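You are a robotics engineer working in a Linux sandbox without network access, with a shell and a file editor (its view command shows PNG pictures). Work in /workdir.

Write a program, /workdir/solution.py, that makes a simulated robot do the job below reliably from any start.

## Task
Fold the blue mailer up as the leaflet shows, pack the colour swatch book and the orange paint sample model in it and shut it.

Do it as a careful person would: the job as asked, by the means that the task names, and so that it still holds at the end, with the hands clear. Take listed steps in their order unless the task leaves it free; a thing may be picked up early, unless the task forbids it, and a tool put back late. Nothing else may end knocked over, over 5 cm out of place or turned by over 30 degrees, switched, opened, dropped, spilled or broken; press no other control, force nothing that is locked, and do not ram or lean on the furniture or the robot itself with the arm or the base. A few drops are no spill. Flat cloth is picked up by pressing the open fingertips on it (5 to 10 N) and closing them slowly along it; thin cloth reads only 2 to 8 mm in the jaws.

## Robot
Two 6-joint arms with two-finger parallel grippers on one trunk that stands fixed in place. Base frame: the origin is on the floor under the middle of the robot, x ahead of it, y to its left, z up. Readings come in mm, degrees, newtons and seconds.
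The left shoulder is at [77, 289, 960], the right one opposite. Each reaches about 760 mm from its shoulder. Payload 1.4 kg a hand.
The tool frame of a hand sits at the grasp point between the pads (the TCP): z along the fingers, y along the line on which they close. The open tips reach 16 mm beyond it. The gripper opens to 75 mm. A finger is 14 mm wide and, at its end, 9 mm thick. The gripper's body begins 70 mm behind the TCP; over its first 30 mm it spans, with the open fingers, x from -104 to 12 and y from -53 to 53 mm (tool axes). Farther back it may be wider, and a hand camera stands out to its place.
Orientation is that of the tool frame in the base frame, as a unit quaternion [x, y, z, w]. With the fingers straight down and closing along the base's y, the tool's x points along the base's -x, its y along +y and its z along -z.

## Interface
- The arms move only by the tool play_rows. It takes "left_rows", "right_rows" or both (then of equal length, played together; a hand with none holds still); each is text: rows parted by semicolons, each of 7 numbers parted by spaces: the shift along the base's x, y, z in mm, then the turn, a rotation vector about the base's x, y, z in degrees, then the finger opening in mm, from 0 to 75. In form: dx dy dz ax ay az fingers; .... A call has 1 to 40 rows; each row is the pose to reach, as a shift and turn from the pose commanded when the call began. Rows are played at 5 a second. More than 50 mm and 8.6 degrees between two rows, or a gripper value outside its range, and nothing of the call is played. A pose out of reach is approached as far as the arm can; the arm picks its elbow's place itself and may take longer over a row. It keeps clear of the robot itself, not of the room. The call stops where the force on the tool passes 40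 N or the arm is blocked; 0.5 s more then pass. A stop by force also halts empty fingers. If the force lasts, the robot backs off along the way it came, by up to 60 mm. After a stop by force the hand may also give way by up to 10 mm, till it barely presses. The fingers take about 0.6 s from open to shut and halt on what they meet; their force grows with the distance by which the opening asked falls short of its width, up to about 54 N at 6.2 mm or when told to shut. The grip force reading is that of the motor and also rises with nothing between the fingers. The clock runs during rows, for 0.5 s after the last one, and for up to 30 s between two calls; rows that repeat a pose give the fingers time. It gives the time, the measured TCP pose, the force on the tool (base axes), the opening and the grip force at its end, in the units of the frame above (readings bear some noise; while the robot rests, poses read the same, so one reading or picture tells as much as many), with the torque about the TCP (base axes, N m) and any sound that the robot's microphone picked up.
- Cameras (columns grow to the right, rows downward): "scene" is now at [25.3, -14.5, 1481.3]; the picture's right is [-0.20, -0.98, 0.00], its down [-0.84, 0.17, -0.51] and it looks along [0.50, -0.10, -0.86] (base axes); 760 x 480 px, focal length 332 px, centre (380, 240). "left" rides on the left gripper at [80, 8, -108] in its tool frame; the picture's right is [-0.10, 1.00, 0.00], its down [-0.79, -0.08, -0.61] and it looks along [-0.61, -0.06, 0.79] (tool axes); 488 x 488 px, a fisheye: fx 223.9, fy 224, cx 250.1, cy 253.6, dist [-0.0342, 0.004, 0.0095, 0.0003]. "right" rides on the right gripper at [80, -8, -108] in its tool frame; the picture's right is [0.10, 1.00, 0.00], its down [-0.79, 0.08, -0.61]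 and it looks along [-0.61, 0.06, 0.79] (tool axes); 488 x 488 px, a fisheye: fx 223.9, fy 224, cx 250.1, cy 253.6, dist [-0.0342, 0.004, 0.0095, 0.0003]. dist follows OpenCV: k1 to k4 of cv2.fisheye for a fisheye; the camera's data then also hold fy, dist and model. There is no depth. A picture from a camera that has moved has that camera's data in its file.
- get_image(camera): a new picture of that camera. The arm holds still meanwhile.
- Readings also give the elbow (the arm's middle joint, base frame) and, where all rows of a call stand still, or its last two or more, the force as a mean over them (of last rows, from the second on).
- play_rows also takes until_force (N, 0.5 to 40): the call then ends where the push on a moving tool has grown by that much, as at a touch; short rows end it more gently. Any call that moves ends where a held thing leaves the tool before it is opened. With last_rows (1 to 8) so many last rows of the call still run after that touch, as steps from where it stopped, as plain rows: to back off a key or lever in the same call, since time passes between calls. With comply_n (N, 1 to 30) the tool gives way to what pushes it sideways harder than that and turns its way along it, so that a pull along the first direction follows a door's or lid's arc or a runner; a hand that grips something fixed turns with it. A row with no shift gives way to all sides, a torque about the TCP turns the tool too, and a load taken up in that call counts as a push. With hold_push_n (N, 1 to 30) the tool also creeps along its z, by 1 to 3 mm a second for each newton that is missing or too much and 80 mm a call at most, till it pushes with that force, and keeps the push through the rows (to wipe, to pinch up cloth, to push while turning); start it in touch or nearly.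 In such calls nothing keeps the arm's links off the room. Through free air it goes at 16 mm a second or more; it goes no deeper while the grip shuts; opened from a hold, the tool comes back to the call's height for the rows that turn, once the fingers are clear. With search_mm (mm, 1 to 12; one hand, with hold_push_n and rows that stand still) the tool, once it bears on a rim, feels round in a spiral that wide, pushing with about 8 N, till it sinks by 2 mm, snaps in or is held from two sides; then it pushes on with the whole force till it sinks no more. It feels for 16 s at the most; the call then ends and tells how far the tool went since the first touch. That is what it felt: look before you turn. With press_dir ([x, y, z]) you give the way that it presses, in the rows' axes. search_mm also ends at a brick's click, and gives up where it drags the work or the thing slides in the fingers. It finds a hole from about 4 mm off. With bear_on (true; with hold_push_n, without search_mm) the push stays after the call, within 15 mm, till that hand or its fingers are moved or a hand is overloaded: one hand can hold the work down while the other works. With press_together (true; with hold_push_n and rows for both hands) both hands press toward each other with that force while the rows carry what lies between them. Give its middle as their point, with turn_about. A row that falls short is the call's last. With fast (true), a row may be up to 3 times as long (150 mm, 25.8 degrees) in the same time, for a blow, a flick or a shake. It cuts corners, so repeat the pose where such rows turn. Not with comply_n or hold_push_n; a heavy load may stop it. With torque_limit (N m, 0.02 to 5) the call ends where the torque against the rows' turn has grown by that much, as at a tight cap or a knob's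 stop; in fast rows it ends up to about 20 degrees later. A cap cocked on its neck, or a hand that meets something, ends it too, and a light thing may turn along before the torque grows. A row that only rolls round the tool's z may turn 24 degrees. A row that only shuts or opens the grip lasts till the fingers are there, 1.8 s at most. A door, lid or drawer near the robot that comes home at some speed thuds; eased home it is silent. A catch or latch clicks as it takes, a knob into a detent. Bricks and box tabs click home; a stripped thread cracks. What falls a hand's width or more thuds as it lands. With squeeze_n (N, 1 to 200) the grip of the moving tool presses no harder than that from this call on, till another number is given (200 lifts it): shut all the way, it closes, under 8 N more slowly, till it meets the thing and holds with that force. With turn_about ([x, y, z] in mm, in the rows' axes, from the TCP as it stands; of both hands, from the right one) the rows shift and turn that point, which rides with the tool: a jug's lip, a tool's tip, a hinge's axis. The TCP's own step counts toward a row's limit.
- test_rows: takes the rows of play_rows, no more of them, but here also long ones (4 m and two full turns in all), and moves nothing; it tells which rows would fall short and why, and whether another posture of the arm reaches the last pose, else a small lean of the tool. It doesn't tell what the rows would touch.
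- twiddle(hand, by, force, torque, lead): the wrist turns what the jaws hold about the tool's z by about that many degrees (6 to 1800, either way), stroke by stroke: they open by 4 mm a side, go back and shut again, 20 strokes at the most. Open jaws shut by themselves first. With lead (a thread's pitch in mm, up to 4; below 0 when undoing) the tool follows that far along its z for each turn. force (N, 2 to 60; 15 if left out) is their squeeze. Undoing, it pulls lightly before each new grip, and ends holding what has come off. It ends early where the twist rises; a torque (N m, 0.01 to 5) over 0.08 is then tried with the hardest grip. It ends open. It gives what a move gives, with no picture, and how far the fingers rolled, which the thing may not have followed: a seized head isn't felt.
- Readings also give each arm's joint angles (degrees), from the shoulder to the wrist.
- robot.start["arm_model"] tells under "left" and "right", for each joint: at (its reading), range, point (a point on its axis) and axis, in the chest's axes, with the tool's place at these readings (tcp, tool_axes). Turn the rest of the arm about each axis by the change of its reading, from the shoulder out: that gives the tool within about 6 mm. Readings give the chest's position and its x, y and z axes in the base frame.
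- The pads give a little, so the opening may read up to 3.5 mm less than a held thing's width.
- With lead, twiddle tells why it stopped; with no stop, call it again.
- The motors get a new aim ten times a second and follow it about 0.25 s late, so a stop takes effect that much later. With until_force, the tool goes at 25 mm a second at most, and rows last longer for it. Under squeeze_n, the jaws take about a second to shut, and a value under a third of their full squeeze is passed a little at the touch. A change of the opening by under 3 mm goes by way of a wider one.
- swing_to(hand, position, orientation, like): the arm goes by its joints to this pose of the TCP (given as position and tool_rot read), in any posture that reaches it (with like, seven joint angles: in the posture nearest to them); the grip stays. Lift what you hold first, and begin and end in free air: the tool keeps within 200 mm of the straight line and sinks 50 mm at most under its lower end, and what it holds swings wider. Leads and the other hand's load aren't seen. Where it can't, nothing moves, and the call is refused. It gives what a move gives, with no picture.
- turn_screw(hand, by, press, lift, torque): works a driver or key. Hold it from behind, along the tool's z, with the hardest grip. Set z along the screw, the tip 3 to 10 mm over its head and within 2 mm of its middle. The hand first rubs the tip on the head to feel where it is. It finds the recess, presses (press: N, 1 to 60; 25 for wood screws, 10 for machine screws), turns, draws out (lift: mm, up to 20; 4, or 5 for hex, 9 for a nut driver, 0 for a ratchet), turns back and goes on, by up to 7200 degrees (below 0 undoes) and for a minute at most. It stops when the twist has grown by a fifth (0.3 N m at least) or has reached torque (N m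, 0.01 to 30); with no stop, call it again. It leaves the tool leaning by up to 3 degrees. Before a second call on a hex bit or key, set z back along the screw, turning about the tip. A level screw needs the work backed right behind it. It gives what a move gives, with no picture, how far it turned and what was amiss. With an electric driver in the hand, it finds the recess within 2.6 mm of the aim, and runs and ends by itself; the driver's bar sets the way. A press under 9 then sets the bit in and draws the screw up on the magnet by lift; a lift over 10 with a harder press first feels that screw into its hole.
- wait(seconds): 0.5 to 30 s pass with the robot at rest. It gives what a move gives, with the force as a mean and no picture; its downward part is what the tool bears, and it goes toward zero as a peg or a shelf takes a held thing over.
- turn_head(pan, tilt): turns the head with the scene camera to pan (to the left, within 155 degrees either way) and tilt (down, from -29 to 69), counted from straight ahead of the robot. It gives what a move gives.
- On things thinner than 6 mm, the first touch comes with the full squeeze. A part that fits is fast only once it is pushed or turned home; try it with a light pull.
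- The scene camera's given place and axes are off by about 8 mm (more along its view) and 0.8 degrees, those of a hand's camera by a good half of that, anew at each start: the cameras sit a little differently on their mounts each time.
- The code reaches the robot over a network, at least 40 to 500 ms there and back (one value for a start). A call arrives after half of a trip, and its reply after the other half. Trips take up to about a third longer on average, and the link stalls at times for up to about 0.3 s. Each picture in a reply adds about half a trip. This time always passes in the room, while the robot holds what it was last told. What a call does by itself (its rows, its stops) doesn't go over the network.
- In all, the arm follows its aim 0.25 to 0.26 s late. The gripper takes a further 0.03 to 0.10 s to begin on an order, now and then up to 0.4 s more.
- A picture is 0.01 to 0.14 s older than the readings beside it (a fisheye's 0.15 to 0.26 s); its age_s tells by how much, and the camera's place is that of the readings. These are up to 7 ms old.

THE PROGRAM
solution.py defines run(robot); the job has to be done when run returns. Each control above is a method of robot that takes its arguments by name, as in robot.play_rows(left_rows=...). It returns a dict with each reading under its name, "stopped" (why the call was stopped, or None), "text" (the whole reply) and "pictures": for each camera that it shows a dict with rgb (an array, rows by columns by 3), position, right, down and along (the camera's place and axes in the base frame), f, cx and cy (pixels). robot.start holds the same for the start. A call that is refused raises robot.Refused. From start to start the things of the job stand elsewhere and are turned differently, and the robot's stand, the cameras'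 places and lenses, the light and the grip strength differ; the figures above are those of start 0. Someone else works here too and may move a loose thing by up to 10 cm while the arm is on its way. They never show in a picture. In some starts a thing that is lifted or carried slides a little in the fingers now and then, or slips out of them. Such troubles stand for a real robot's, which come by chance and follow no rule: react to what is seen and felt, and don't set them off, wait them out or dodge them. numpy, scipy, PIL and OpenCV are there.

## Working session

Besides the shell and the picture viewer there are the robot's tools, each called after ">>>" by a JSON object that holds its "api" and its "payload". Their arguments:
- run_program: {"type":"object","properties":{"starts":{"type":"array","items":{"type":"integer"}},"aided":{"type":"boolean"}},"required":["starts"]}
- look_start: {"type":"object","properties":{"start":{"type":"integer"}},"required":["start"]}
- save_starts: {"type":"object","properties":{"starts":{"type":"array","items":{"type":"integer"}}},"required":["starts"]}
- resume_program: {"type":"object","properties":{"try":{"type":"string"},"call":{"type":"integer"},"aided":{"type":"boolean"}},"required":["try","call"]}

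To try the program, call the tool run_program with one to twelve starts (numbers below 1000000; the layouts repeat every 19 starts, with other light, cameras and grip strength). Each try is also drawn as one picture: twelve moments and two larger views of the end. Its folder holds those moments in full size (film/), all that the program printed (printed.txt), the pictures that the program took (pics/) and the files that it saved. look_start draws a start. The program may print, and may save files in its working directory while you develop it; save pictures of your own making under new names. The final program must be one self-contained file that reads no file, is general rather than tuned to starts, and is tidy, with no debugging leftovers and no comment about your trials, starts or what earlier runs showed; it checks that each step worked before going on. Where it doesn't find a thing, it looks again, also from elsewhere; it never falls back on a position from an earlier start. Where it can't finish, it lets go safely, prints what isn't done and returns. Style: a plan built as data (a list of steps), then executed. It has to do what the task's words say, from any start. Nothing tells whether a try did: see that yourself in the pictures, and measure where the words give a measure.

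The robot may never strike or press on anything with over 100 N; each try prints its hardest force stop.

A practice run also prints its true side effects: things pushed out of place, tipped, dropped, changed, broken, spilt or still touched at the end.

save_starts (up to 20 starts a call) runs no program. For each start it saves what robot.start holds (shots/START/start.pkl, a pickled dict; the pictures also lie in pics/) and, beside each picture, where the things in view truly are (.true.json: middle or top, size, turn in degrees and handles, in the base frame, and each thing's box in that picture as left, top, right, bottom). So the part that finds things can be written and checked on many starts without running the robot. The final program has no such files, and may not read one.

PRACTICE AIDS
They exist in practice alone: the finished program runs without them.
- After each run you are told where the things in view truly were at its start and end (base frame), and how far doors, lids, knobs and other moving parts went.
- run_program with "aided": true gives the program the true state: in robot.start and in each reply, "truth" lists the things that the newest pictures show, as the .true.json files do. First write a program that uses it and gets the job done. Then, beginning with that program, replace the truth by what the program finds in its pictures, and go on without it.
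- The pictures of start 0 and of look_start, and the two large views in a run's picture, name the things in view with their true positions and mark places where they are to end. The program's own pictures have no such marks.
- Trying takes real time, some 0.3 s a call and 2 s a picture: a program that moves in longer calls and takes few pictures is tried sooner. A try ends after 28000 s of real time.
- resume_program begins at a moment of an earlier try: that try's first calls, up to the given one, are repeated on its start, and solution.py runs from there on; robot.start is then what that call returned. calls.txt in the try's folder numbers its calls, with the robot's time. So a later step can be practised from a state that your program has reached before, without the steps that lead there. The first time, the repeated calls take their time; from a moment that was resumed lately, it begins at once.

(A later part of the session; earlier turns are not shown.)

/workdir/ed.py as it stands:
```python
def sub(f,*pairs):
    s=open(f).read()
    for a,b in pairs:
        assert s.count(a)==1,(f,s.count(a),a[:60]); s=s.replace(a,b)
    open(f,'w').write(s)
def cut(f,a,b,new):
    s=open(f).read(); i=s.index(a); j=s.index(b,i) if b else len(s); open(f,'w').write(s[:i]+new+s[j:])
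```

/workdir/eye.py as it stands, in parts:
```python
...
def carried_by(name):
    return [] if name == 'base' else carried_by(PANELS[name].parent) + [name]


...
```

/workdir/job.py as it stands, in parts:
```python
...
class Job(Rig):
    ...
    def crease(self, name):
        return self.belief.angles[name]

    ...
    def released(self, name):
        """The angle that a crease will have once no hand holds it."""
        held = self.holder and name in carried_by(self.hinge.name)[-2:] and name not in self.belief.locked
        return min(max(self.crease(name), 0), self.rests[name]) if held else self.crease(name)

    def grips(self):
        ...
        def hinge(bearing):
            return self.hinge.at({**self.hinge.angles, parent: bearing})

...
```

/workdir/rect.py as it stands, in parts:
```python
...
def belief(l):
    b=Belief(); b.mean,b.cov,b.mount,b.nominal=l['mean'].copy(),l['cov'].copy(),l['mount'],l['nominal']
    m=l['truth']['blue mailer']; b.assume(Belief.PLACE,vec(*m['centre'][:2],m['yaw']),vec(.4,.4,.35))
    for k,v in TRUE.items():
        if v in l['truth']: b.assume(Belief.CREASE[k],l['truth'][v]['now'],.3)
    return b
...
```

```bash
cd /workdir; cat ways.py
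```

```text
from act import *

# ---------------------------------------------------------------- hand poses of the folds
# Poses at one side of the mailer are worked out for its left side; Way.on mirrors them.

SCOOP = 47  # a finger at this angle slides in under a raised edge
HOLD, LID_HOLD = 13, 11  # the forces with which a hand keeps the mailer on the table
# Creases spring back to about 0.6 of the angle that they were held at, so they are bent well beyond square.
FRONT_FOLD, BACK_RAISE, BACK_FOLD, EAR_FOLD, WING_FOLD = 150, 104, 152, 146, 152
FLAP_RAISE, FLAP_FOLD, LID_BROKEN, LID_TUCKED, LID_SEATED = 83, 114, 48, 66, 80
LID_DEPTH = 100
UPRIGHT = 94
BACKSTOP_OFF = vec(0, -50, 40)
OFF_LID = 6  # a hand in the mailer leans this far from the lid
LID_BACK = -12  # this takes the wing out of the way of the hand at the back ear
WALL_LOW = 70  # walls that lean out this far lift their ears clear of the rising side
GRIP = {'front': 25, 'lid': 87, 'flap': 28}  # how far from the crease the fingertips hold
WALL_GRIP, LID_GRIP, FLAP_GRIP = GRIP.values()


def straddle(hinge, inside, lean, gap, press=0):
    """One fingertip on the card inside a crease, the other one beyond the panel's edge."""
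    return hinge.way(-inside, CARD / 2 + hinge.corner, 90 + lean, gap, press, pad=1)


def handle_ways(hinge):
    return [straddle(hinge, 9, -2, 75), straddle(hinge, 9, -2, 75).but(55 * Z), straddle(hinge, 5, 38, 56),
            hinge.way(hinge.width + 12, 4, SCOOP, 40, pad=-1), hinge.way(hinge.width + 14, 30, SCOOP, 40, pad=-1),
            hinge.grip(SCOOP, hinge.width - 20)]


def hinges(name, hand, along, slants, angles=None):
    """Ways to hold a panel toward the hand's own side, leaning to that side, with the gripper's body off the table."""
    return [Hinge(name, -along * SIGN[hand], -slant * SIGN[hand], flip, angles)
            for slant in slants for flip in (1, -1) if slant * SIGN[hand] * flip > -25]


def lid_hinges(hand, back, flat=True):
    """Ways to pinch the lid over the flap's corner, clear of the wing."""
    return [Hinge('lid', -along * SIGN[hand], -slant * SIGN[hand], -SIGN[hand], {'back': back})
            for along, slant in ((36, 32), (36, 42), (54, 64), (54, 75))[:4 if flat else 2]]


def flap_hinges(hand, lid=0):
    return [Hinge('flap', -25 * SIGN[hand], -slant * SIGN[hand], -SIGN[hand], {'back': 88, 'lid': lid}) for slant in (32, 45)]


def presser(hinge, press=0):
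    """Shut fingers that reach over the front wall and keep the base down."""
    return hinge.way(-38, CARD / 2 + hinge.corner, 70, 0, press).but(-.5 * hinge.origin[0] * X)


def under_flap(toward, angle):
    """A finger that raises the back wall, the lid and the flap as one, by the flap's edge."""
    point = (-48, np.interp(angle, [0, 90], [232, 214]))
    way = touching(panel_frames({'back': angle}), 'flap', point, leaning(toward, 50))
    return way.but(max(9 - way.at[2], 0) * Z)


def behind_ear(end, wall, angle):
    """A finger that folds an ear in, while the hand keeps clear of the lid's wing and of the other ear."""
    if end == 'front':
        height, axes = -78, leaning(np.interp(angle, [20, 70, 100, 144], [192, 220, 220, 208]), 52, 210)
    else:
        toward = np.interp(angle, [0, 45, 80, 115, 146], [200, 222, 238, 252, 257])
        height, axes = 82, leaning(toward, np.interp(angle, [0, 45, 80, 115, 146], [54, 53, 44, 35, 32]))
    name = f'left {end} ear'
    return touching(panel_frames({end: wall, name: angle}), name, (-122, height), axes)


def at_side(x, z, tilt, gap=0, forward=1, pad=0):
    return Way(vec(x, -12, z), spin(29 * forward * X) @ leaning(180, tilt), gap, 0, pad)


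def under_side(angle):
    """A finger that raises the side's three panels as one."""
    return at_side(-88.3 - 100 * cos(angle) - 4 * sin(angle), 100 * sin(angle) - 4 * cos(angle),
                   np.interp(angle, [30, 90], [48, 20]), forward=np.interp(angle, [30, 80], [0, 1]))


def rolling(angle):
    """One finger rolls the inner wall over, while the other one stays outside the outer wall."""
    x, z = -85 + 42 * sin(angle) - 2 * cos(angle), 61 + 42 * cos(angle) + 2 * sin(angle)
    outer = np.interp(angle, [115, 160], [-108, -91])
    return at_side(x, z, np.interp(angle, [0, 90], [20, 0]), 0 if angle < 40 else x - outer, pad=-1)


def ear_ways(end):
    return [behind_ear(end, 87, angle) for angle in (-15, 60, EAR_FOLD)] + [behind_ear(end, 87, -15).but(vec(-35, 0, 25))]


def side_ways(side):
    return [way.on(side) for way in (*ear_ways('front'), at_side(-235, 10, 48, forward=0), under_side(60), under_side(90))]


def roll_ways(side):
    ways = [under_side(25).but(-30 * X), under_side(60), under_side(90), *map(rolling, (45, 90, 178)), at_side(-85, 90, 0)]
    return [way.on(side) for way in ways]


def behind_wing(angles, angle):
    axes = leaning(np.interp(angle, [20, 155], [182, 240]), 52)
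    return touching(panel_frames({**angles, 'left wing': angle}), 'left wing', (-118, 172), axes)


def over_lid(option, tilt, at, gap, front, press=0):
    """Fingers that close from the front to the back; at is the tip of the front (1) or the rear one (-1)."""
    slant, flip = option
    turn = spin(tilt * X)
    return Way(at + turn @ Z * 6.7 * abs(sin(slant)), turn @ leaning(180, slant, 90 * flip), gap, press, -front * flip)


def astride(option, back, lid, flap, spare=0):
    """One fingertip on the flap and one on the lid: the gap between them sets the angle of the flap."""
    frames, tilt = panel_frames({'back': back, 'lid': lid, 'flap': flap}), np.clip(back + lid - 124, -8, 30)
    front, normal = into(frames['flap'], (0, 250, -CARD / 2)), frames['lid'][:3, 2]
    gap = (into(frames['lid'], (0, 212, -CARD / 2)) - front) @ normal / (spin(tilt * X) @ Y @ normal)
    return over_lid(option, tilt, front, min(gap + spare, 75), 1)


def shutting(option, lid, press=0, gap=75):
    """The rear fingertip on the lid, the front one clear of the front wall."""
    return over_lid(option, -4, into(panel_frames({'back': 90, 'lid': lid})['lid'], (0, 171, -CARD / 2)), gap, -1, press)


def backstop(option, press=0):
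    """Shut fingers that stand on the table before the front wall."""
    toward, turn = option
    return Way(vec(0, -54.5 - 6.9 * abs(cos(toward)), .6), leaning(toward, 48, toward + turn), 0, press)


def overlook(hand, middle, frames):
    """The pose, in the base frame, from which a hand's camera sees the table round a point."""
    top = max(into(matrix, PANELS[name].corners)[:, 2].max() for name, matrix in frames.items())
    reach = middle[:2] - arm_root(hand)[:2]
    heading = np.arctan2(reach[1], reach[0]) / RAD
    at = arm_root(hand)[:2] + unit(reach) * np.clip(np.linalg.norm(reach) - 40, 300, 450)
    return Way(vec(*at, max(TABLE + 130, top + 25)), leaning(heading + 180, 15, heading + 90), 75)


def item_grip(option, at, yaw, gap=0):
    """Fingers across a thing that lies along the azimuth yaw, leaning toward the camera's side and across the thing."""
    slant, turn, roll = option
    axes = spin(Z * yaw) @ spin(roll * X) @ leaning(turn, slant, turn - 90)
    return Way(at + (6.7 * abs(sin(slant)) + max(gap, 40) / 2 * abs(sin(roll))) * Z, axes, gap)


def reach_room(hand, places, ways, lid=None):
    """For each place of the mailer, the least room that the poses leave to the arm's limits and to a lid upright at this y."""
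    turns = Rotation.from_euler('z', places[:, 2:], degrees=True).as_matrix()[:, None]
    q, room = solve_joints(hand, at_places(places, vec(*[way.tip for way in ways])), turns @ vec(*[way.axes for way in ways]))
    if lid:
        motor = (wrist_motor(hand, q) - at_places(places, vec((0, lid, 0)))[:, None]) @ turns
        beside = np.linalg.norm(np.maximum(abs(motor) - (77, 0, 218), 0), axis=-1).min(-1)
        room = np.minimum(room, 4 + (beside - MOTOR_RADIUS) / 2)
    return room.min(1)


class Need(NamedTuple):
    """Poses that a hand has to reach, in one of several ways."""
    hand: str
    ways: object
    options: list = (None,)
    limit: object = None  # the room that anything else leaves, for an option and the places
    lid: float = None     # where the upright lid stands, if the wrist comes near it

    def rooms(self, places):
        rooms = np.array([reach_room(self.hand, places, self.ways(option), self.lid) for option in self.options])
        return np.minimum(rooms, [self.limit(option, places) for option in self.options]) if self.limit else rooms

    def best(self, place):
        return self.options[self.rooms(place[None]).argmax()]


class Grip(NamedTuple):
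    """A pinch by which a hand can carry the mailer."""
    hand: str
    hinge: Hinge
    angle: float
    radius: float
    tight: Way = None  # the pose that it has now, if it holds the card bent

    @property
    def way(self):
        return self.tight or self.hinge.grip(self.angle, self.radius)

    @property
    def entry(self):
        return [self.hinge.grip(self.angle, self.radius).but(back=back) for back in (0, self.hinge.depth(self.radius) + 26)]


def plan_move(here, grips, held, hold, needs, crowding, renew):
    """The cheapest way to a place at which the needs are met, by carrying the mailer and changing grip.

    held is the number of the present grip and hold the need of the grip to end with; either may be None.
    With renew, the present grip will not do for that.
    Gives the way as pairs of a grip's number (or None) and a place, and the room left at its end.
    """
    spans = [here[k] + 15 * np.arange(min(-((here[k] - low) // 15), 0), max((high - here[k]) // 15, 0) + 1)
             for k, (low, high) in enumerate(((290, 545), (-75, 380)))] + [here[2] + np.arange(0, 360, 10)]
    places = np.stack(np.meshgrid(*spans, indexing='ij'), -1)
    cells, places = np.arange(places[..., 0].size).reshape(places.shape[:3]), places.reshape(-1, 3)
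    start, crowded, count = abs(places - here).sum(1).argmin(), crowding(places), len(places)
    usable = np.flatnonzero(crowded < crowded[start] + 70)
    links = [(cells[:-1], cells[1:], .3), (cells[:, :-1], cells[:, 1:], .3), (cells, np.roll(cells, 1, 2), .5)]

    def spread(rooms, chosen):
        full = np.full(count, -99.)
        full[chosen] = rooms
        return full

    work, chosen = np.full(count, 99.), usable
    for need in needs:
        work = np.minimum(work, spread(need.rooms(places[chosen]).max(0), chosen))
        chosen = np.flatnonzero(work >= min(work.max(), 10) - 30)
    rooms, edges = np.full((len(grips) + 1, count), -99.), []
    rooms[-1] = -99 if hold else work
    for number, grip in enumerate(grips):
        carrying = spread(reach_room(grip.hand, places[usable], [grip.way]), usable)
        carrying[start] = max(carrying[start], 1.1) if number == held else carrying[start]
        strain, able = .15 * np.maximum(10 - carrying, 0) + .04 * crowded, np.flatnonzero(carrying > 1)
        for a, b, cost in links:
            a, b = (ends[(carrying[a] > 1) & (carrying[b] > 1)] for ends in (a, b))
            edges.append((a + number * count, b + number * count, cost + (strain[a] + strain[b]) / 2))
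        entering = np.minimum(reach_room(grip.hand, places[able], grip.entry), carrying[able])
        doors = able[entering > -1]
        edges.append((doors + number * count, doors + len(grips) * count, 5 + np.maximum(8 - entering[entering > -1], 0)))
        if hold and hold.hand == grip.hand and (not renew if number == held else grip.hinge in hold.options):
            holding = reach_room(grip.hand, places[chosen], hold.ways(grip.hinge))
            rooms[number] = np.minimum(work, spread(holding, chosen))
    a, b, cost = map(np.concatenate, zip(*edges))
    effort, before = dijkstra(coo_matrix((cost, (a, b)), (rooms.size, rooms.size)), directed=False,
                              indices=start + count * (len(grips) if held is None else held), return_predecessors=True)
    route = [(effort + (np.maximum(15 - rooms, 0) + 3 * np.maximum(6 - rooms, 0) + .4 * crowded).ravel()).argmin()]
    while before[route[0]] >= 0:
        route.insert(0, before[route[0]])
    return [(node // count if node // count < len(grips) else None, places[node % count]) for node in route], rooms.flat[route[-1]]


class Push(NamedTuple):
    """A push on the edge of the flat blank, by shut fingers that slide on the table, trailing so as not to jam."""
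    point: np.ndarray
    azimuth: float
    length: float

    def way(self, option, run, press=0):
        slant, lean, turn = option
        axes = spin(Z * self.azimuth) @ spin(slant * X) @ spin(lean * Y) @ leaning(turn, 0)
        return Way(self.point + spin(Z * self.azimuth) @ vec(run, 0, 6.7 * abs(sin(slant)) - CARD / 2), axes, 0, press)

    def outcome(self, places):
        """Where it leaves the blank, which turns as far as friction spread over its whole face lets it."""
        lever, heading, turn = self.point - BLANK_MIDDLE, spin(Z * self.azimuth) @ X, 0
        for _ in range(10):
            turned = spin(Z * turn) @ lever
            turn += np.cross(turned, heading)[2] / (BLANK_RADIUS ** 2 + lever @ lever) * self.length / 10 / RAD
        shift = self.point + self.length * heading - spin(Z * turn) @ self.point
        return np.c_[at_places(places, shift[None])[:, 0, :2], places[:, 2] + turn]

    def need(self, hand, site):
        def ways(option):
            return [self.way(option, -RUN_UP).but(55 * Z), self.way(option, -RUN_UP), self.way(option, self.length + 10)]

        def limit(option, places):
            tips = at_places(places, vec(*[way.tip for way in ways(option)]))
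            hull = at_places(places, np.concatenate([HAND_BODY @ way.axes.T + way.tip for way in ways(option)[1:]]))
            return np.min([tips[..., 0].min(1) - site.front - 8, site.back - hull[..., 0].max(1),
                           abs(tips[..., :2] - site.tray).max(2).min(1) - TRAY_HALF,
                           np.full(len(places), 26 - abs(option[0]) / 6 - abs(option[1] - 15) / 1.5)], 0) / 2

        return Need(hand, ways, list(itertools.product((0, -20, 20, -38, 38), (0, 12, 22), (0, 180))), limit)


BLANK_MIDDLE, BLANK_RADIUS, RUN_UP = vec(0, 53, 0), 135, 16
PUSHES = [Push(vec(s * x, y, 0), 90 + s * (azimuth - 90), length)
          for x, y, azimuth in ((185, 47, 270), (185, -47, 90), (213.5, 28, 180), (213.5, -28, 180), (72, 232, 180),
                                (40, 269, 270), (25, -112, 90), (70, -112, 90), (128, 175, 180), (131, -77, 180))
          for s in (1, -1) for length in (30, 65, 110)]


def plan_push(here, worth, site):
    """The first of up to three pushes that take the flat blank to a place of more worth, or None."""
    places, costs, firsts, best = here[None], np.zeros(1), None, (worth(here[None])[0], None)
    for _ in range(3):
        rooms = np.array([np.max([push.need(hand, site).rooms(places) for hand in HANDS], (0, 1)) for push in PUSHES])
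        number, source = np.nonzero(rooms > 1)
        if not len(source):
            break
        places = np.array([push.outcome(places) for push in PUSHES])[number, source]
        costs = costs[source] + 1.5 + .2 * np.maximum(8 - rooms[number, source], 0) + .03 * site.crowding({}, places)
        firsts, values = number if firsts is None else firsts[source], worth(places) - costs
        kept = np.argsort(-values)[:40]
        places, costs, firsts = places[kept], costs[kept], firsts[kept]
        best = max(best, (values.max(), PUSHES[firsts[0]]), key=lambda pair: pair[0])
    return best[1]


def front_need(hand, site):
    return Need(hand, lambda hinge: handle_ways(hinge) + [hinge.grip(90, 40)], hinges('front', hand, 55, (-30, -15, 0, 15, 30)),
                lambda hinge, places: site.support(places, hinge.way(hinge.width + 8, 0, 0, 0)))


def wall_need(hand, *angles, rise=0):
    """To hold the front wall at these angles, and to lift the mailer at the first one."""
    return Need(hand, lambda hinge: [hinge.grip(angle, WALL_GRIP) for angle in angles] +
                [hinge.grip(angles[0], WALL_GRIP).but(rise * Z)], hinges('front', hand, 55, (20, 32)))


def by_lid(hinge, back, lid, press=0):
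    """The pinch on the lid, with the back wall and the lid at these angles."""
    return hinge.at({'back': back}).grip(lid, LID_GRIP, 0, press)


def lid_need(hand, *angles, flat=True, rise=0, least=0):
    """To hold the lid with the back wall and the lid at these pairs of angles, and to lift the mailer at the first."""
    return Need(hand, lambda hinge: [by_lid(hinge, *pair) for pair in angles] + [by_lid(hinge, *angles[0]).but(rise * Z)],
                [hinge for hinge in lid_hinges(hand, 88, flat) if abs(hinge.slant) > least])


def back_needs(hand):
    def pusher(toward):
        ways = [under_flap(toward, angle) for angle in (0, 45, 90, BACK_RAISE)]
        return [way.on(OTHER[hand]) for way in (*ways, ways[0].but(-50 * X + 30 * Z))]

    return [wall_need(hand, 45, WALL_LOW, rise=100),
            Need(hand, lambda hinge: [presser(hinge), presser(hinge).but(70 * Z)], hinges('front', hand, 55, (0,))),
            Need(OTHER[hand], pusher, (160, 175, 190)),
            Need(OTHER[hand], lambda hinge: Grip('', hinge, 0, LID_GRIP).entry, lid_hinges(OTHER[hand], 50))]


def back_ear_needs(side):
    return [lid_need(OTHER[side], (76, 0), (87, LID_BACK)), Need(side, lambda _: [way.on(side) for way in ear_ways('back')])]


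def side_needs(side, second):
    hold = lid_need(OTHER[side], (88, 0), rise=70) if second else wall_need(OTHER[side], WALL_LOW, 89, rise=65)
    return [hold, Need(side, lambda _: side_ways(side))]


def roll_needs(side):
    return [lid_need(OTHER[side], (76, 0), (UPRIGHT, 0), least=40), Need(side, lambda _: roll_ways(side), lid=44)]


def wing_needs(side, angles):
    return [lid_need(OTHER[side], (88, 0), flat=False),
            Need(side, lambda _: [behind_wing(angles, angle).but(out * X).on(side)
                                  for angle, out in ((-20, -45), (-20, 0), (60, 0), (WING_FOLD, 0))])]


def pack_need(hand, middle, yaw, rest):
    """To pick a thing up, clear of the mailer, and to set it down in it. Options are the grips for both."""
    def picks(option):
        return [item_grip(option[0], middle + (up - TABLE) * Z, yaw) for up in (-4, 70)]

    def limit(option, places):
        pick = picks(option)[0]
        hull = (HAND_BODY @ pick.axes.T + pick.tip)[:, :2] - places[:, None, :2]
        c, s = cos(places[:, 2:]), sin(places[:, 2:])
        beside = np.maximum(abs(c * hull[..., 0] + s * hull[..., 1]) - 130, abs(c * hull[..., 1] - s * hull[..., 0] - 5) - 60)
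        room = np.minimum((beside.min(1) - 15) / 2, reach_room(hand, np.zeros((1, 3)), picks(option)))
        room = np.minimum(room, -40 * s[:, 0])  # the lid has to stand on the far side
        return np.minimum(room, 20) - abs(option[0][0]) / 8 - abs(option[0][2]) / 2

    options = [((slant, a, roll), (slant, b, OFF_LID))
               for slant in (-8, 0, 15, 30) for a in (0, 180) for b in (0, 180) for roll in (0, 8, -8, 14, -14, 20, -20)]
    options.sort(key=lambda option: (reach_room(hand, np.zeros((1, 3)), picks(option))[0] < 3, abs(option[0][2])))
    return Need(hand, lambda option: [item_grip(option[1], rest + shift, 0) for shift in (0, 40 * Z, vec(0, -35, 85))],
                options[:12], limit, lid=53)


def flap_need(hand):
    return Need(hand, lambda hinge: [hinge.grip(angle, FLAP_GRIP) for angle in (0, 45, FLAP_RAISE)] +
                [hinge.grip(55, FLAP_GRIP).but(back=55)], flap_hinges(hand))


def tuck_need(hand):
    def ways(option):
        poses = [astride(option, 88, *pair) for pair in ((0, 45), (0, FLAP_FOLD), (30, FLAP_FOLD), (LID_TUCKED, FLAP_FOLD))]
        return [way.on(hand) for way in (*poses, poses[0].but(35 * Z), shutting(option, 55), shutting(option, 90))]

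    return Need(hand, ways, [(slant * flip, flip) for slant in (-10, 0, 10, 20, 30) for flip in (1, -1)],
                lambda option, places: np.full(len(places), 25 - abs(option[0] - 10 * option[1]) / 3))


def backstop_need(hand, site):
    return Need(hand, lambda option: [backstop(option).but(shift).on(hand) for shift in (0, BACKSTOP_OFF)],
                [(265, 0), (265, 180), (245, 180), (225, 180), (285, 0)],
                lambda option, places: site.support(places, backstop(option)))
```

```bash
cd /workdir; cat dev.py dry.py
```

```text
"""development hooks: truth, logging, dry runs"""
import glob, copy, os, re, sys, pickle, contextlib, traceback, json
from job import *
np.set_printoptions(precision=1, suppress=True, linewidth=200)
TRUE = {'front': 'front wall', 'back': 'back wall', 'lid': 'lid', 'flap': 'tuck flap'}
SHORT = {'front': 'F', 'back': 'B', 'lid': 'lid', 'flap': 'fl'}
for s in HANDS:
    for a, b, c in (('front ear', 'front ear', 'fe'), ('back ear', 'back ear', 'be'), ('outer', 'outer wall', 'o'), ('top', 'wall top', 't'), ('inner', 'inner wall', 'i'), ('wing', 'lid wing', 'w')):
        TRUE[f'{s} {a}'] = f'{s} {b}'; SHORT[f'{s} {a}'] = s[0] + c
LAY={0:((473,72,-33),(483,-290),(714,-79),238),1:((414,288,150),(344,-154),(650,-18),212),2:((333,200,-67),(428,-204),(657,-66),209),3:((411,312,-73),(467,-37),(689,52),234),4:((452,178,-66),(565,-257),(734,-140),292),5:((428,197,-106),(488,-260),(702,-92),234),6:((481,114,-77),(439,-228),(740,8),330),7:((377,293,-120),(530,-124),(724,-44),228),8:((421,258,-178),(321,-143),(689,-2),202),9:((462,254,-53),(515,-42),(730,40),234),10:((439,159,-115),(492,-192),(702,-120),244),11:((512,85,43),(438,-191),(756,-76),273),12:((490,245,-73),(508,-141),(766,65),340),13:((310,294,-123),(444,-134),(666,17),190),14:((427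,276,-70),(468,-93),(724,100),292),15:((366,271,-47),(305,0),(586,8),177),16:((379,108,-80),(571,-200),(695,-162),292),17:((429,126,138),(391,-288),(650,-120),190),18:((461,132,-63),(504,-222),(740,-56),324)}
def ints(v): return ' '.join('%.0f' % x for x in v)
import act
_wr=act.within_reach; NUDGED={}
def wr(hand,aim):
    out=_wr(hand,aim); d=np.linalg.norm(rotvec(out.axes@aim.axes.T))+np.linalg.norm(out.tip-aim.tip)
    if d>3:
        w=[t.name+':%d'%t.lineno for t in traceback.extract_stack() if t.filename.endswith('job.py')][-2:]; k=' '.join(w); NUDGED[k]=max(NUDGED.get(k,0),round(d))
    return out
act.within_reach=wr
import job as job_, plan
NAMES = {'book': 'colour swatch book', 'model': 'orange paint sample model'}
class Hooks:
    def __init__(s, robot):
        s.dry = getattr(robot, 'dry', False) is True; s.truth = {}; s.log = []; s.n = 0; s.looks = []
        s.heed(robot.start); s.marks = {}; s.resumed = None
        if not s.dry and robot.start['t'] > 5:
            best = []
            for f in sorted(glob.glob(f'/workdir/runs/*_start{start_number()}/marks2.pkl')):
                best += [(abs(m['reading']['t'] - robot.start['t']) + sum(abs(np.array(m['reading'][h + '_position']) - robot.start[h + '_position']).sum() for h in HANDS), f, m) for m in pickle.load(open(f, 'rb')).values()]
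            e, f, m = min(best, key=lambda b: b[0]); print('resumed', f, m['step'], m['n'], 'off', round(e, 1))
            s.__dict__.update({k: v for k, v in m.items() if k != 'truth'}); s.robot, s.reading, s.resumed = robot, robot.start, m['step']
            s.truth = {**m['truth'], **s.truth}; s.belief.locked = {k: v for p in plan.PLAN[:[p.name for p in plan.PLAN].index(m['step'])] for k, v in p.locks.items()}; return
        super().__init__(robot)
        if s.dry:
            s.tell(); _, tr, lf, ed = LAY[start_number() % 19]; s.site = Site(ed, lf[0] - 8, vec(*tr))
            job_.match_item = lambda v, c, name, *a: (s.find_item(name), 1); job_.find_site = lambda *a: s.site
    def tight(s, score):
        if score < -3: NUDGED['tight ' + [t.name+':%d'%t.lineno for t in traceback.extract_stack() if t.filename.endswith('job.py')][-1]] = round(score)
    def command(s, hand, way, pose=None): return super().command(hand, way._replace(press=0) if s.dry else way, pose)
    def heed(s, r):
        for t in r.get('truth') or []: s.truth[t['name'].replace('blue mailer ', '')] = t
    def call(s, control, **k):
        r = super().call(control, **k); s.n += 1; s.heed(r)
        s.log.append((control, k, {a: b for a, b in r.items() if a != 'pictures'}))
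        if control == 'get_image' and not s.dry: s.last_pic = r['pictures'][k['camera']]
        for l in r.get('text', '').split('\n'):
            if re.search('click|sound|heard|thud|crack|microph', l): print(s.n, 'SOUND', l[:100])
        if r.get('stopped') and 'left the tool' not in r['stopped']: print(s.n, 'STOP', r['stopped'][:75])
        return r
    def true_state(s):
        m = s.truth['blue mailer']; return vec(*m['centre'][:2], m['yaw']), {k: s.truth[v]['now'] for k, v in TRUE.items() if v in s.truth}
    def tell(s):
        p, a = s.true_state(); b = s.belief; b.assume(Belief.PLACE, p, vec(.4, .4, .35)); b.assume(Belief.HEIGHT, 741.25, .1)
        for k, v in a.items(): b.assume(Belief.CREASE[k], v, .6)
    def view(s, camera):
        if s.dry: s.n += 1; s.robot.r['t'] += 2; return type('V', (), dict(name='scene', given=np.eye(4)))
        v = super().view(camera); b = s.belief
        s.looks.append(dict(n=s.n, cam=camera, pic=s.last_pic, mean=b.mean.copy(), cov=b.cov.copy(), mount=dict(b.mount), nominal=b.nominal, locked=dict(b.locked), truth=dict(s.truth), reading={k: x for k, x in s.reading.items() if k not in ('pictures', 'truth', 'text')}))
        return v
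    def posted(s, camera, old):
        b = s.belief; s.looks[-1].update(post=b.mean.copy(), share=b.share); jump = s.where(camera).at - old if camera in HANDS else vec(0)
        off = {k: (b.angles[k], v) for k, v in s.true_state()[1].items() if abs(b.angles[k] - v) > 9 and b.spread(k) < 4 and not ('ear' in k and s.crease(k.split()[0] + ' outer') > 80)} if 'blue mailer' in s.truth else {}
        if b.share < .66 or abs(jump).max() > 10 or off: print(s.n, 'look', camera, '%.2f' % b.share, f'[{ints(jump)}]', *[f'{SHORT[k]}~{x:.0f}/{v:.0f}' for k, (x, v) in off.items()])
    def look(s, camera):
        s.track()
        if s.dry: return s.view(camera)
        old = s.where(camera).at if camera in HANDS else 0; k = len(s.looks); super().look(camera)
        if len(s.looks) > k + 1: print(s.n, 'FALLBACK')
        else: s.posted(camera, old)
    def look_along_ridge(s, hand):
        if s.dry: return s.view(hand)
        super().look_along_ridge(hand); s.looks[-1].update(post=s.belief.mean.copy(), share=s.belief.share)
    def find_mailer(s, *a):
        if s.dry: s.tell() if a else 0; return s.view('scene')
        v = super().find_mailer(*a); s.posted('scene', 0); return v
    def find_item(s, name, *a):
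        if s.dry: t = s.truth[NAMES[name]]; return vec(*t['centre'][:2], t['yaw'])
        p = super().find_item(name, *a); t = s.truth.get(NAMES[name])
        if t and abs(p[:2] - t['centre'][:2]).max() > 20: print(s.n, 'item off', name, ints(p[:2] - t['centre'][:2]))
        return p
    def shows(s, *a): return s.dry or super().shows(*a)
    def holds(s, *a): return s.dry or super().holds(*a)
    def recover(s, creases):
        s.note('BEFORE'); s.view('scene'); super().recover(creases); s.note('AFTER')
    said = {}
    def note(s, tag, hand=None):
        if s.dry: return print(' ', re.sub(r'np.int32\((\d+)\)', r'\1', tag)) if tag.startswith('station') and os.environ.get('V') else None
        if tag.startswith('station'): return
        out = f'{s.n} {tag}'; p, a = s.true_state() if 'blue mailer' in s.truth else (s.belief.place, s.belief.angles)
        if hand:
            f = s.belief.pose[:3, :3].T @ s.reading.get(hand + '_mean force', s.reading[hand + '_force'])
            out += f' {hand[0]}[{ints(s.where(hand).at)}] F[{ints(f)}] op{s.opening(hand):.0f}'
        if 'blue mailer' in s.truth:
            d = s.belief.pose[:2, :2].T @ (p[:2] - s.belief.place[:2]); m = s.truth['blue mailer']
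            out += f' err[{ints(d)} y{wrap(p[2] - s.belief.place[2]):.0f}]' + (f' z{m["centre"][2] - 741:.0f} t{m["tilt"]}' if m['tilt'] or m['centre'][2] > 743 else '')
        ch = {k: v for k, v in a.items() if abs(v - s.said.get(k, 0)) > 2.5 or tag.isupper() and abs(v) > 2.5}; s.said = {**s.said, **ch}
        out += ' | ' + ' '.join(f'{SHORT[k]}={v:.0f}' for k, v in ch.items())
        if tag in ('END', 'SET', '== swatch book', '== paint sample') and s.truth:
            for n in NAMES.values():
                t = s.truth[n]; out += f' {n[:3]}[{ints(out_of(place_frame(p), vec(*t["centre"])))} y{wrap(t["yaw"] - p[2]):.0f} t{t.get("tilt")}]'
        if tag in ('== survey', 'found', 'AFTER'): out += f' at {ints(p)} site {ints([s.site.front, s.site.back, *s.site.tray])}'
        print(out)
    def mark(s, step):
        if s.dry: return
        s.wait(.5); m = copy.deepcopy({k: v for k, v in s.__dict__.items() if k not in ('robot', 'log', 'looks', 'marks', 'last_pic', 'resumed', 'reading')})
        s.marks[s.n] = dict(m, step=step, reading={k: v for k, v in s.reading.items() if k not in ('pictures', 'truth', 'text')})
    def save(s):
        pickle.dump(s.marks, open('marks2.pkl', 'wb')); print('marks', ' '.join(f'{m["step"]}:{n}' for n, m in s.marks.items()).replace('left ', 'l').replace('right ', 'r'))
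        pickle.dump(s.log, open('log.pkl', 'wb')); pickle.dump(s.looks, open('looks.pkl', 'wb'))
def start_number(): return int(os.environ.get('ST') or re.findall(r'start(\d+)', os.getcwd())[-1])
def whole(j, last=None):
    names = [p.name for p in plan.PLAN]
    for step in plan.PLAN[names.index(j.resumed or 'survey'):names.index(last or 'lid') + 1]:
        j.mark(step.name)
        def action(job, *a):
            try: step.action(job, *a)
            except Trouble as e:
                print('TROUBLE', [f'{t.name}:{t.lineno}' for t in traceback.extract_tb(e.__traceback__)[1:4]])
                if job.dry: raise RuntimeError(e)
                raise
            job.note('-- ' + step.name)
        ok = plan.carry_out(j, step._replace(action=action)); j.note('== ' + step.name)
        if not ok: print('GAVE UP', step.name); break
        j.belief.locked.update(step.locks)
    j.mark('end'); j.back_off(); j.wait(30); j.view('scene'); j.note('END')
def main(robot, last=None, cls=Job):
    j = type('Dev', (Hooks, cls), {})(robot); NUDGED.clear()
    if j.dry: whole(j, last); return print('  nudged', NUDGED) if NUDGED else None
    with open('log.txt', 'w', buffering=1) as o, contextlib.redirect_stdout(o):
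        try: whole(j, last)
        except BaseException as e:
            print('FAILED', repr(e)[:200], [f'{t.name}:{t.lineno}' for t in traceback.extract_tb(e.__traceback__)[1:]])
            try: j.note('END'); j.view('scene')
            except BaseException: pass
        finally:
            print('t', j.reading['t'], NUDGED); j.save()
            if not os.environ.get('SEE'): robot.turn_head(pan=150, tilt=-25)
"""offline kinematic dry run: python3 dry.py START..."""
import sys,os,pickle,json,traceback
from geo import *
import solution
class Fake:
    dry=True
    class Refused(Exception): pass
    def __init__(s,st):
        S=pickle.load(open(f'shots/{st%19}/start.pkl','rb')); T={}
        for c in ['scene','left','right']:
            for t in json.load(open(f'shots/{st%19}/pics/000_{c}.true.json'))['things']: T[t['name']]=t
        s.start=dict(S,truth=list(T.values())); s.r=dict(S); s.n=0; s.bad={}
    def set(s,h,p,R,g):
        q,m=solve_joints(h,p+16*R[:,2],R); w=[t.name+':%d'%t.lineno for t in traceback.extract_stack() if t.filename.endswith(('job.py','ways.py','solution.py','fm.py'))][-1]
        if m<.5 and m<s.bad.get(w,[9])[0]: s.bad[w]=(round(float(m)),h,np.round(q))
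        s.r[h+'_position']=list(p); s.r[h+'_tool_rot']=Rotation.from_matrix(R).as_quat(); s.r[h+'_opening']=max(g,2)
    def play_rows(s,**k):
        s.n+=1
        for h in HANDS:
            if h+'_rows' in k:
                h0=h
                p,R=np.array(s.r[h+'_position']),Rotation.from_quat(s.r[h+'_tool_rot']).as_matrix(); rows=[np.array(r.split(),float) for r in k[h+'_rows'].split(';')]; last=np.zeros(7)
                for v in rows:
                    assert np.linalg.norm(v[:3]-last[:3])<=50 and np.linalg.norm(rotvec(spin(v[3:6])@spin(last[3:6]).T))<=8.6,(v,last); last=v
                    s.set(h,p+v[:3],spin(v[3:6])@R,v[6])
        if k.get('squeeze_n',200)<16: s.r[h0+'_opening']=69
        s.bad.setdefault('_',None); s.bad['_']={30:h0,200:None}.get(k.get('squeeze_n'),s.bad['_'])
        if s.bad['_']: s.r[s.bad['_']+'_opening']=39
        s.r['t']+=len(rows)*.2+.8; return dict(s.r)
    def wait(s,seconds): s.r['t']+=seconds; return dict(s.r)
    def __getattr__(s,n): return lambda **k:dict(s.r)
for st in sys.argv[1:]:
    os.environ['ST']=st; f=Fake(int(st))
    try: solution.run(f)
    except Exception as e: print('FAILED',repr(e),[f'{t.name}:{t.lineno}' for t in traceback.extract_tb(e.__traceback__)[2:]])
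    for k,v in [x for x in f.bad.items() if x[0]!='_'][:8]: print('  ',k,*v)
    print(st,'dry',f.n,'calls',round(f.r['t']),'s')
```

```bash
cd /workdir; export OMP_NUM_THREADS=1 OPENBLAS_NUM_THREADS=1; python3 - <<'E'
from ed import *
sub('job.py',("""        held = self.holder and name in carried_by(self.hinge.name)[-2:] and name not in self.belief.locked
        return min(max(self.crease(name), 0), self.rests[name]) if held else self.crease(name)
""","""        if name in self.belief.locked:
            return self.belief.locked[name][0]
        held = self.holder and name in carried_by(self.hinge.name)[-2:]
        return min(max(self.crease(name), 0), self.rests[name]) if held else self.crease(name)
"""))
E
timeout 570 python3 dry.py 15 0 1 2 4 5 6 7 8 10 11 12 2>&1 | cut -c1-220
```

```text
15 dry 415 calls 1031 s
0 dry 395 calls 985 s
1 dry 402 calls 986 s
2 dry 414 calls 1027 s
4 dry 387 calls 941 s
5 dry 397 calls 966 s
6 dry 387 calls 956 s
7 dry 397 calls 980 s
  nudged {'pack:586': 4}
8 dry 401 calls 982 s
10 dry 389 calls 957 s
11 dry 414 calls 1049 s
12 dry 407 calls 1015 s
```

```bash
cd /workdir; cat act.py
```

```text
from eye import *

# ---------------------------------------------------------------- moving the robot

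ROW_SHIFT, ROW_TURN = 44, 8.2
EMPTY = .9  # shut fingers that read less than this hold nothing


class Trouble(Exception):
    """A step went otherwise than it should."""


class Aim(NamedTuple):
    """A commanded pose in the base frame."""
    tip: np.ndarray
    axes: np.ndarray
    gap: float

    @property
    def tcp(self):
        return self.tip - TIP * self.axes[:, 2]


def between(start, ends, shift, turn):
    """Rows that lead through the aims in steps of at most so many millimetres and degrees."""
    rows = []
    for end in ends:
        swing = rotvec(end.axes @ start.axes.T)
        count = int(max(np.linalg.norm(end.tip - start.tip) / shift, np.linalg.norm(swing) / turn)) + 1
        rows += [Aim(start.tip + share * (end.tip - start.tip), spin(share * swing) @ start.axes,
                     start.gap + share * (end.gap - start.gap)) for share in np.arange(1, count + 1) / count]
        start = end
    return rows


def within_reach(hand, aim):
    """The aim, leaned and shifted as little as it takes for the arm to reach it."""
    probes = np.r_[np.zeros((1, 6)), np.eye(6)]
    for _ in range(14):
        room = solve_joints(hand, aim.tip + probes[:, :3], spin(probes[:, 3:]) @ aim.axes)[1]
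        if room[0] >= 1:
            return aim
        slope = room[1:] - room[0]
        change = np.clip(slope * (1.3 - room[0]) / (slope @ slope + 1e-6), -4, 4)
        aim = Aim(aim.tip + change[:3], spin(change[3:]) @ aim.axes, aim.gap)
    raise Trouble(f'a pose is out of the {hand} arm\'s reach')


class Rig:
    """The robot, moved by poses in the mailer's frame."""

    def __init__(self, robot):
        self.robot, self.reading, self.belief = robot, robot.start, Belief()
        self.aims = {hand: self.read(hand) for hand in HANDS}
        self.lag = {hand: np.zeros(6) for hand in HANDS}
        self.holder = self.held_way = self.held_error = None  # the hand that the mailer goes with, and its pose on it
        self.mount_fits, self.heard = {hand: [] for hand in HANDS}, ''
        self.loads = {}  # points of a carried thing, in the axes of its hand
        self.adrift = set()  # the hands whose commanded pose is known only roughly
        for hand in HANDS:
            view, aim = View(hand, robot.start['pictures'][hand]), self.aims[hand]
            self.belief.nominal[hand] = self.belief.mount[hand] = np.linalg.inv(frame(aim.axes, aim.tip)) @ view.given

    def call(self, control, **arguments):
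        try:
            reply = getattr(self.robot, control)(**arguments)
        except self.robot.Refused as refusal:
            raise Trouble(f'{control} was refused: {refusal}') from refusal
        self.heard += str(reply.get('heard', ''))
        if 'left_position' in reply:
            self.reading = reply
        return reply

    def check_grips(self):
        for hand in HANDS:
            if (hand == self.holder or hand in self.loads) and self.opening(hand) < EMPTY:
                raise Trouble(f'the {hand} hand has lost what it held')

    def wait(self, seconds):
        self.call('wait', seconds=seconds)

    def read(self, hand):
        axes = Rotation.from_quat(self.reading[hand + '_tool_rot']).as_matrix()
        return Aim(self.reading[hand + '_position'] + TIP * axes[:, 2], axes, min(max(self.opening(hand), 0), 75))

    def opening(self, hand):
        return self.reading[hand + '_opening']

    def joints(self, hand, aim=None):
        return solve_joints(hand, *(aim or self.read(hand))[:2])[0]

    def true_frame(self, hand):
        tip, axes = hand_pose(hand, self.joints(hand) + self.belief.offsets(hand))
        return frame(axes, tip)

    def where(self, hand):
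        """The pose that a hand has, in the mailer's frame."""
        local = np.linalg.inv(self.belief.pose) @ self.true_frame(hand)
        return Way(local[:3, 3], local[:3, :3], self.aims[hand].gap)

    def local(self, way):
        """A pose in the base frame, in the mailer's frame."""
        return way._replace(at=out_of(self.belief.pose, way.at), axes=self.belief.pose[:3, :3].T @ way.axes)

    def view(self, camera):
        view = View(camera, self.call('get_image', camera=camera)['pictures'][camera])
        if camera in HANDS and len(self.mount_fits[camera]) < 4 and self.opening(camera) > 35:
            change, share = find_mount(view, self.belief.nominal[camera], self.opening(camera))
            if share > .85:
                self.mount_fits[camera].append(change)
                self.belief.mount[camera] = nudged(self.belief.nominal[camera], np.mean(self.mount_fits[camera], 0))
        parts = [into(self.true_frame(hand), load) for hand, load in self.loads.items()]
        for hand in HANDS:
            arm = arm_parts(hand, self.joints(hand) + self.belief.offsets(hand), self.read(hand).gap)
            parts += arm[:3] if hand == camera else arm
        view.hide(self.belief.camera(view)[0], parts)
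        return view

    def command(self, hand, way, pose=None):
        """The joint angles to command for a pose, given that the joints read wrong and give under a load."""
        pose = self.belief.pose if pose is None else pose
        q, room = solve_joints(hand, into(pose, way.tip), pose[:3, :3] @ way.axes)
        if room < -14:
            raise Trouble(f'a pose is out of the {hand} arm\'s reach')
        if way.press:
            q = q - way.press * jacobian(hand, q, Y * way.pad * way.gap / 2)[2] / JOINT_STIFFNESS
        return q - self.belief.offsets(hand)

    def aim(self, hand, way, pose=None):
        return Aim(*hand_pose(hand, self.command(hand, way, pose)), way.gap)

    def play(self, hand, aims, shift=36, turn=ROW_TURN, **options):
        rows = [within_reach(hand, row) for row in between(self.aims[hand], aims, shift, turn)]
        while rows:
            start, rows = self.aims[hand], between(self.aims[hand], rows, ROW_SHIFT + .1, ROW_TURN + .1)
            text = ';'.join(' '.join(f'{v:.2f}' for v in (*(row.tcp - start.tcp), *rotvec(row.axes @ start.axes.T),
                                                          np.clip(row.gap, 0, 75))) for row in rows[:40])
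            reply = self.call('play_rows', **{hand + '_rows': text}, **options)
            short = next((reply[key] for key in reply if 'out of reach' in key), None)
            cut = reply['stopped'] or short
            last = min(int(cut.split('row ')[1].split()[0]) if cut else 40, len(rows), 40) - 1
            if reply['stopped']:  # a stop resets the commanded poses of both hands
                other, pressing, rows = OTHER[hand], self.aims[OTHER[hand]], rows[last:]
                self.aims = {hand: self.read(hand)._replace(gap=rows[0].gap), other: self.read(other)._replace(gap=pressing.gap)}
                self.adrift.update(HANDS)
                if 'left the tool' not in cut:
                    raise Trouble(cut)
                if other == self.holder:
                    self.play(other, [pressing])
            elif short:
                self.aims[hand] = self.read(hand)._replace(gap=rows[last].gap)
                self.adrift.add(hand)
                raise Trouble(f'the {hand} arm fell short in {short}')
            else:
                self.aims[hand], rows = rows[last], rows[last + 1:]
            self.check_grips()

    def regain(self, hand):
        """Makes sure of the commanded pose, by commanding outright the one that the hand has."""
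        if hand in self.adrift:
            self.aims[hand] = self.read(hand)._replace(gap=self.aims[hand].gap)
            self.call('swing_to', hand=hand, position=self.aims[hand].tcp.tolist(),
                      orientation=Rotation.from_matrix(self.aims[hand].axes).as_quat().tolist(),
                      like=list(self.reading[hand + '_joint angles']))
            self.adrift.discard(hand)

    def go(self, hand, *ways, steady=False, **pace):
        """Goes through poses. With steady, it keeps making up for what the joints gave way when last eased."""
        self.lag[hand] = self.lag[hand] * steady
        self.play(hand, [Aim(*hand_pose(hand, self.command(hand, way) + self.lag[hand]), way.gap) for way in ways], **pace)

    def ease(self, hand, *ways, keep=.85):
        """Goes pose by pose, each time making up for what the soft joints gave way at the last one."""
        for way in ways:
            self.track()
            lag = keep * (self.joints(hand, self.aims[hand]) - self.joints(hand))
            self.lag[hand] = lag * min(1, 9 / max(abs(lag).max(), 1e-6))
            self.go(hand, way, steady=True, shift=14, turn=6)

    def held_place(self):
        """Where the mailer is, going by the holding hand alone."""
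        held = self.true_frame(self.holder)
        turn = held[:3, :3] @ self.held_way.axes.T
        yaw = np.arctan2(turn[1, 0] - turn[0, 1], turn[0, 0] + turn[1, 1]) / RAD
        return vec(*(held[:3, 3] - spin(Z * yaw) @ self.held_way.tip)[:2], yaw)

    def track(self):
        """Lets the believed mailer go along with the hand that holds it."""
        if self.holder:
            place = self.held_place()
            self.belief.mean[Belief.PLACE] = place + spin(Z * place[2]) @ self.held_error

    def anchor(self):
        if self.holder:
            place = self.held_place()
            error = self.belief.place - place
            self.held_error = spin(-Z * place[2]) @ vec(*error[:2], wrap(error[2]))

    def clearance(self, hand, path, gap, frames):
        """For each pose on a path of joint angles, the room between the hand and the card, the table and the other hand."""
        hull = np.r_[finger_points(max(gap, self.opening(hand)), 12), HAND_BODY, self.loads.get(hand, HAND_BODY[:0])]
        points = np.array([hull @ axes.T + tip for tip, axes in (hand_pose(hand, q + self.belief.offsets(hand)) for q in path)])
        others = into(self.true_frame(OTHER[hand]), vec((0, 0, 0), (-30, 0, -60), (-44, 0, -120), (-44, 0, -180), (70, 0, -130)))
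        motor = wrist_motor(hand, np.array(path) + self.belief.offsets(hand))
        rooms = (card_distance(points.reshape(-1, 3), frames), card_distance(motor.reshape(-1, 3), frames) - MOTOR_RADIUS,
                 points[..., 2] - TABLE - 25, np.linalg.norm(points[:, :, None] - others, axis=3) - 70)
        return np.min([room.reshape(len(path), -1).min(1) for room in rooms], 0)

    def travel(self, hand, way, pose=None):
        """Goes through free air by the joints, rising on the way as far as it takes to clear the mailer."""
        self.regain(hand)
        start, end, frames = self.joints(hand, self.aims[hand]), self.command(hand, way, pose), self.belief.frames()
        gap, count, routes = max(way.gap, self.aims[hand].gap), int(abs(end - start).max() / 6) + 2, []
        ends, at_ends = vec(*[hand_pose(hand, q)[0] for q in (start, end)]), self.clearance(hand, [start, end], gap, frames)
        least = min(2, *[solve_joints(hand, *hand_pose(hand, q))[1] for q in (start, end)]) - 4
        for rise, inward in itertools.product((0, 50, 110, 180, 250), (0, 60, 140)):
            def raised(q, share):
                tip, axes = hand_pose(hand, q)
                return solve_joints(hand, tip + share * (rise * Z + inward * unit((arm_root(hand) - tip) * (1, 1, 0))), axes)

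            shares = np.linspace(0, 1, int(np.hypot(rise, inward) / 35) + 2)[1:-1]
            path, room = zip(*[raised(start, share) for share in shares],
                             *[raised(start + share * (end - start), 1) for share in np.linspace(0, 1, count + 1)],
                             *[raised(end, share) for share in shares[::-1]])
            if min(room) > least:
                away = np.linalg.norm(vec(*[hand_pose(hand, q)[0] for q in path])[:, None] - ends, axis=2)
                wanted = np.minimum((at_ends - 4 + .15 * away).min(1), 22)
                routes.append(((self.clearance(hand, path, gap, frames) - wanted).min(), path))
                if routes[-1][0] > 0:
                    break
        if not routes:
            raise Trouble(f'the {hand} arm has no way there')
        score, path = max(routes, key=lambda route: route[0])
        self.tight(score)
        path = [*path, end]
        gaps = np.linspace(self.aims[hand].gap, way.gap, len(path))
        self.play(hand, [Aim(*hand_pose(hand, q), g) for q, g in zip(path, gaps)], shift=ROW_SHIFT)

    def park(self, hand):
        tip = vec(270, 400 * SIGN[hand], 930)
        self.regain(hand)
        if np.linalg.norm(self.aims[hand].tip - tip) > 45:
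            self.travel(hand, Way(tip, spin(Z * 25 * SIGN[hand]) @ DOWN, self.aims[hand].gap), np.eye(4))

    def touch_down(self, hand, way):
        """Sets both fingertips on the card, and learns from that how high they truly are."""
        way = way._replace(at=way.tip, pad=0)
        self.ease(hand, way.but(5 * Z))
        self.go(hand, way, *[way.but(press=8)] * 3, steady=True, shift=6)
        q, rows, misses = self.joints(hand) + self.belief.offsets(hand), np.zeros((2, len(self.belief.mean))), []
        tip, axes = hand_pose(hand, q)
        for row, pad in zip(rows, (1, -1)):
            offset = Y * pad * way.gap / 2
            row[Belief.JOINTS[hand]] = row[Belief.POSTURE[hand]] = jacobian(hand, q, offset)[2]
            row[Belief.HEIGHT] = -1
            misses.append(into(self.belief.pose, way.tip + way.axes @ offset)[2] - (tip + axes @ offset)[2])
        self.belief.observe(rows, np.clip(misses, -5, 5), .6)
        return misses
```

```bash
cd /workdir; export OMP_NUM_THREADS=1 OPENBLAS_NUM_THREADS=1; timeout 400 python3 dry.py 13 14 16 17 18 3 9 2>&1 | cut -c1-220; mkdir -p old/043; cp geo.py eye.py act.py ways.py job.py plan.py dev.py old/043/; cat solution.py
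```

```text
13 dry 396 calls 959 s
  nudged {'pack:585 pick:536': 14}
14 dry 389 calls 958 s
16 dry 401 calls 995 s
17 dry 393 calls 963 s
18 dry 386 calls 938 s
  nudged {'settle:202 pinch:300': 3}
3 dry 405 calls 1025 s
9 dry 412 calls 1036 s
import sys; sys.path.insert(0,'/workdir')
from dev import *
def run(robot): main(robot,os.environ.get('LAST'))
```

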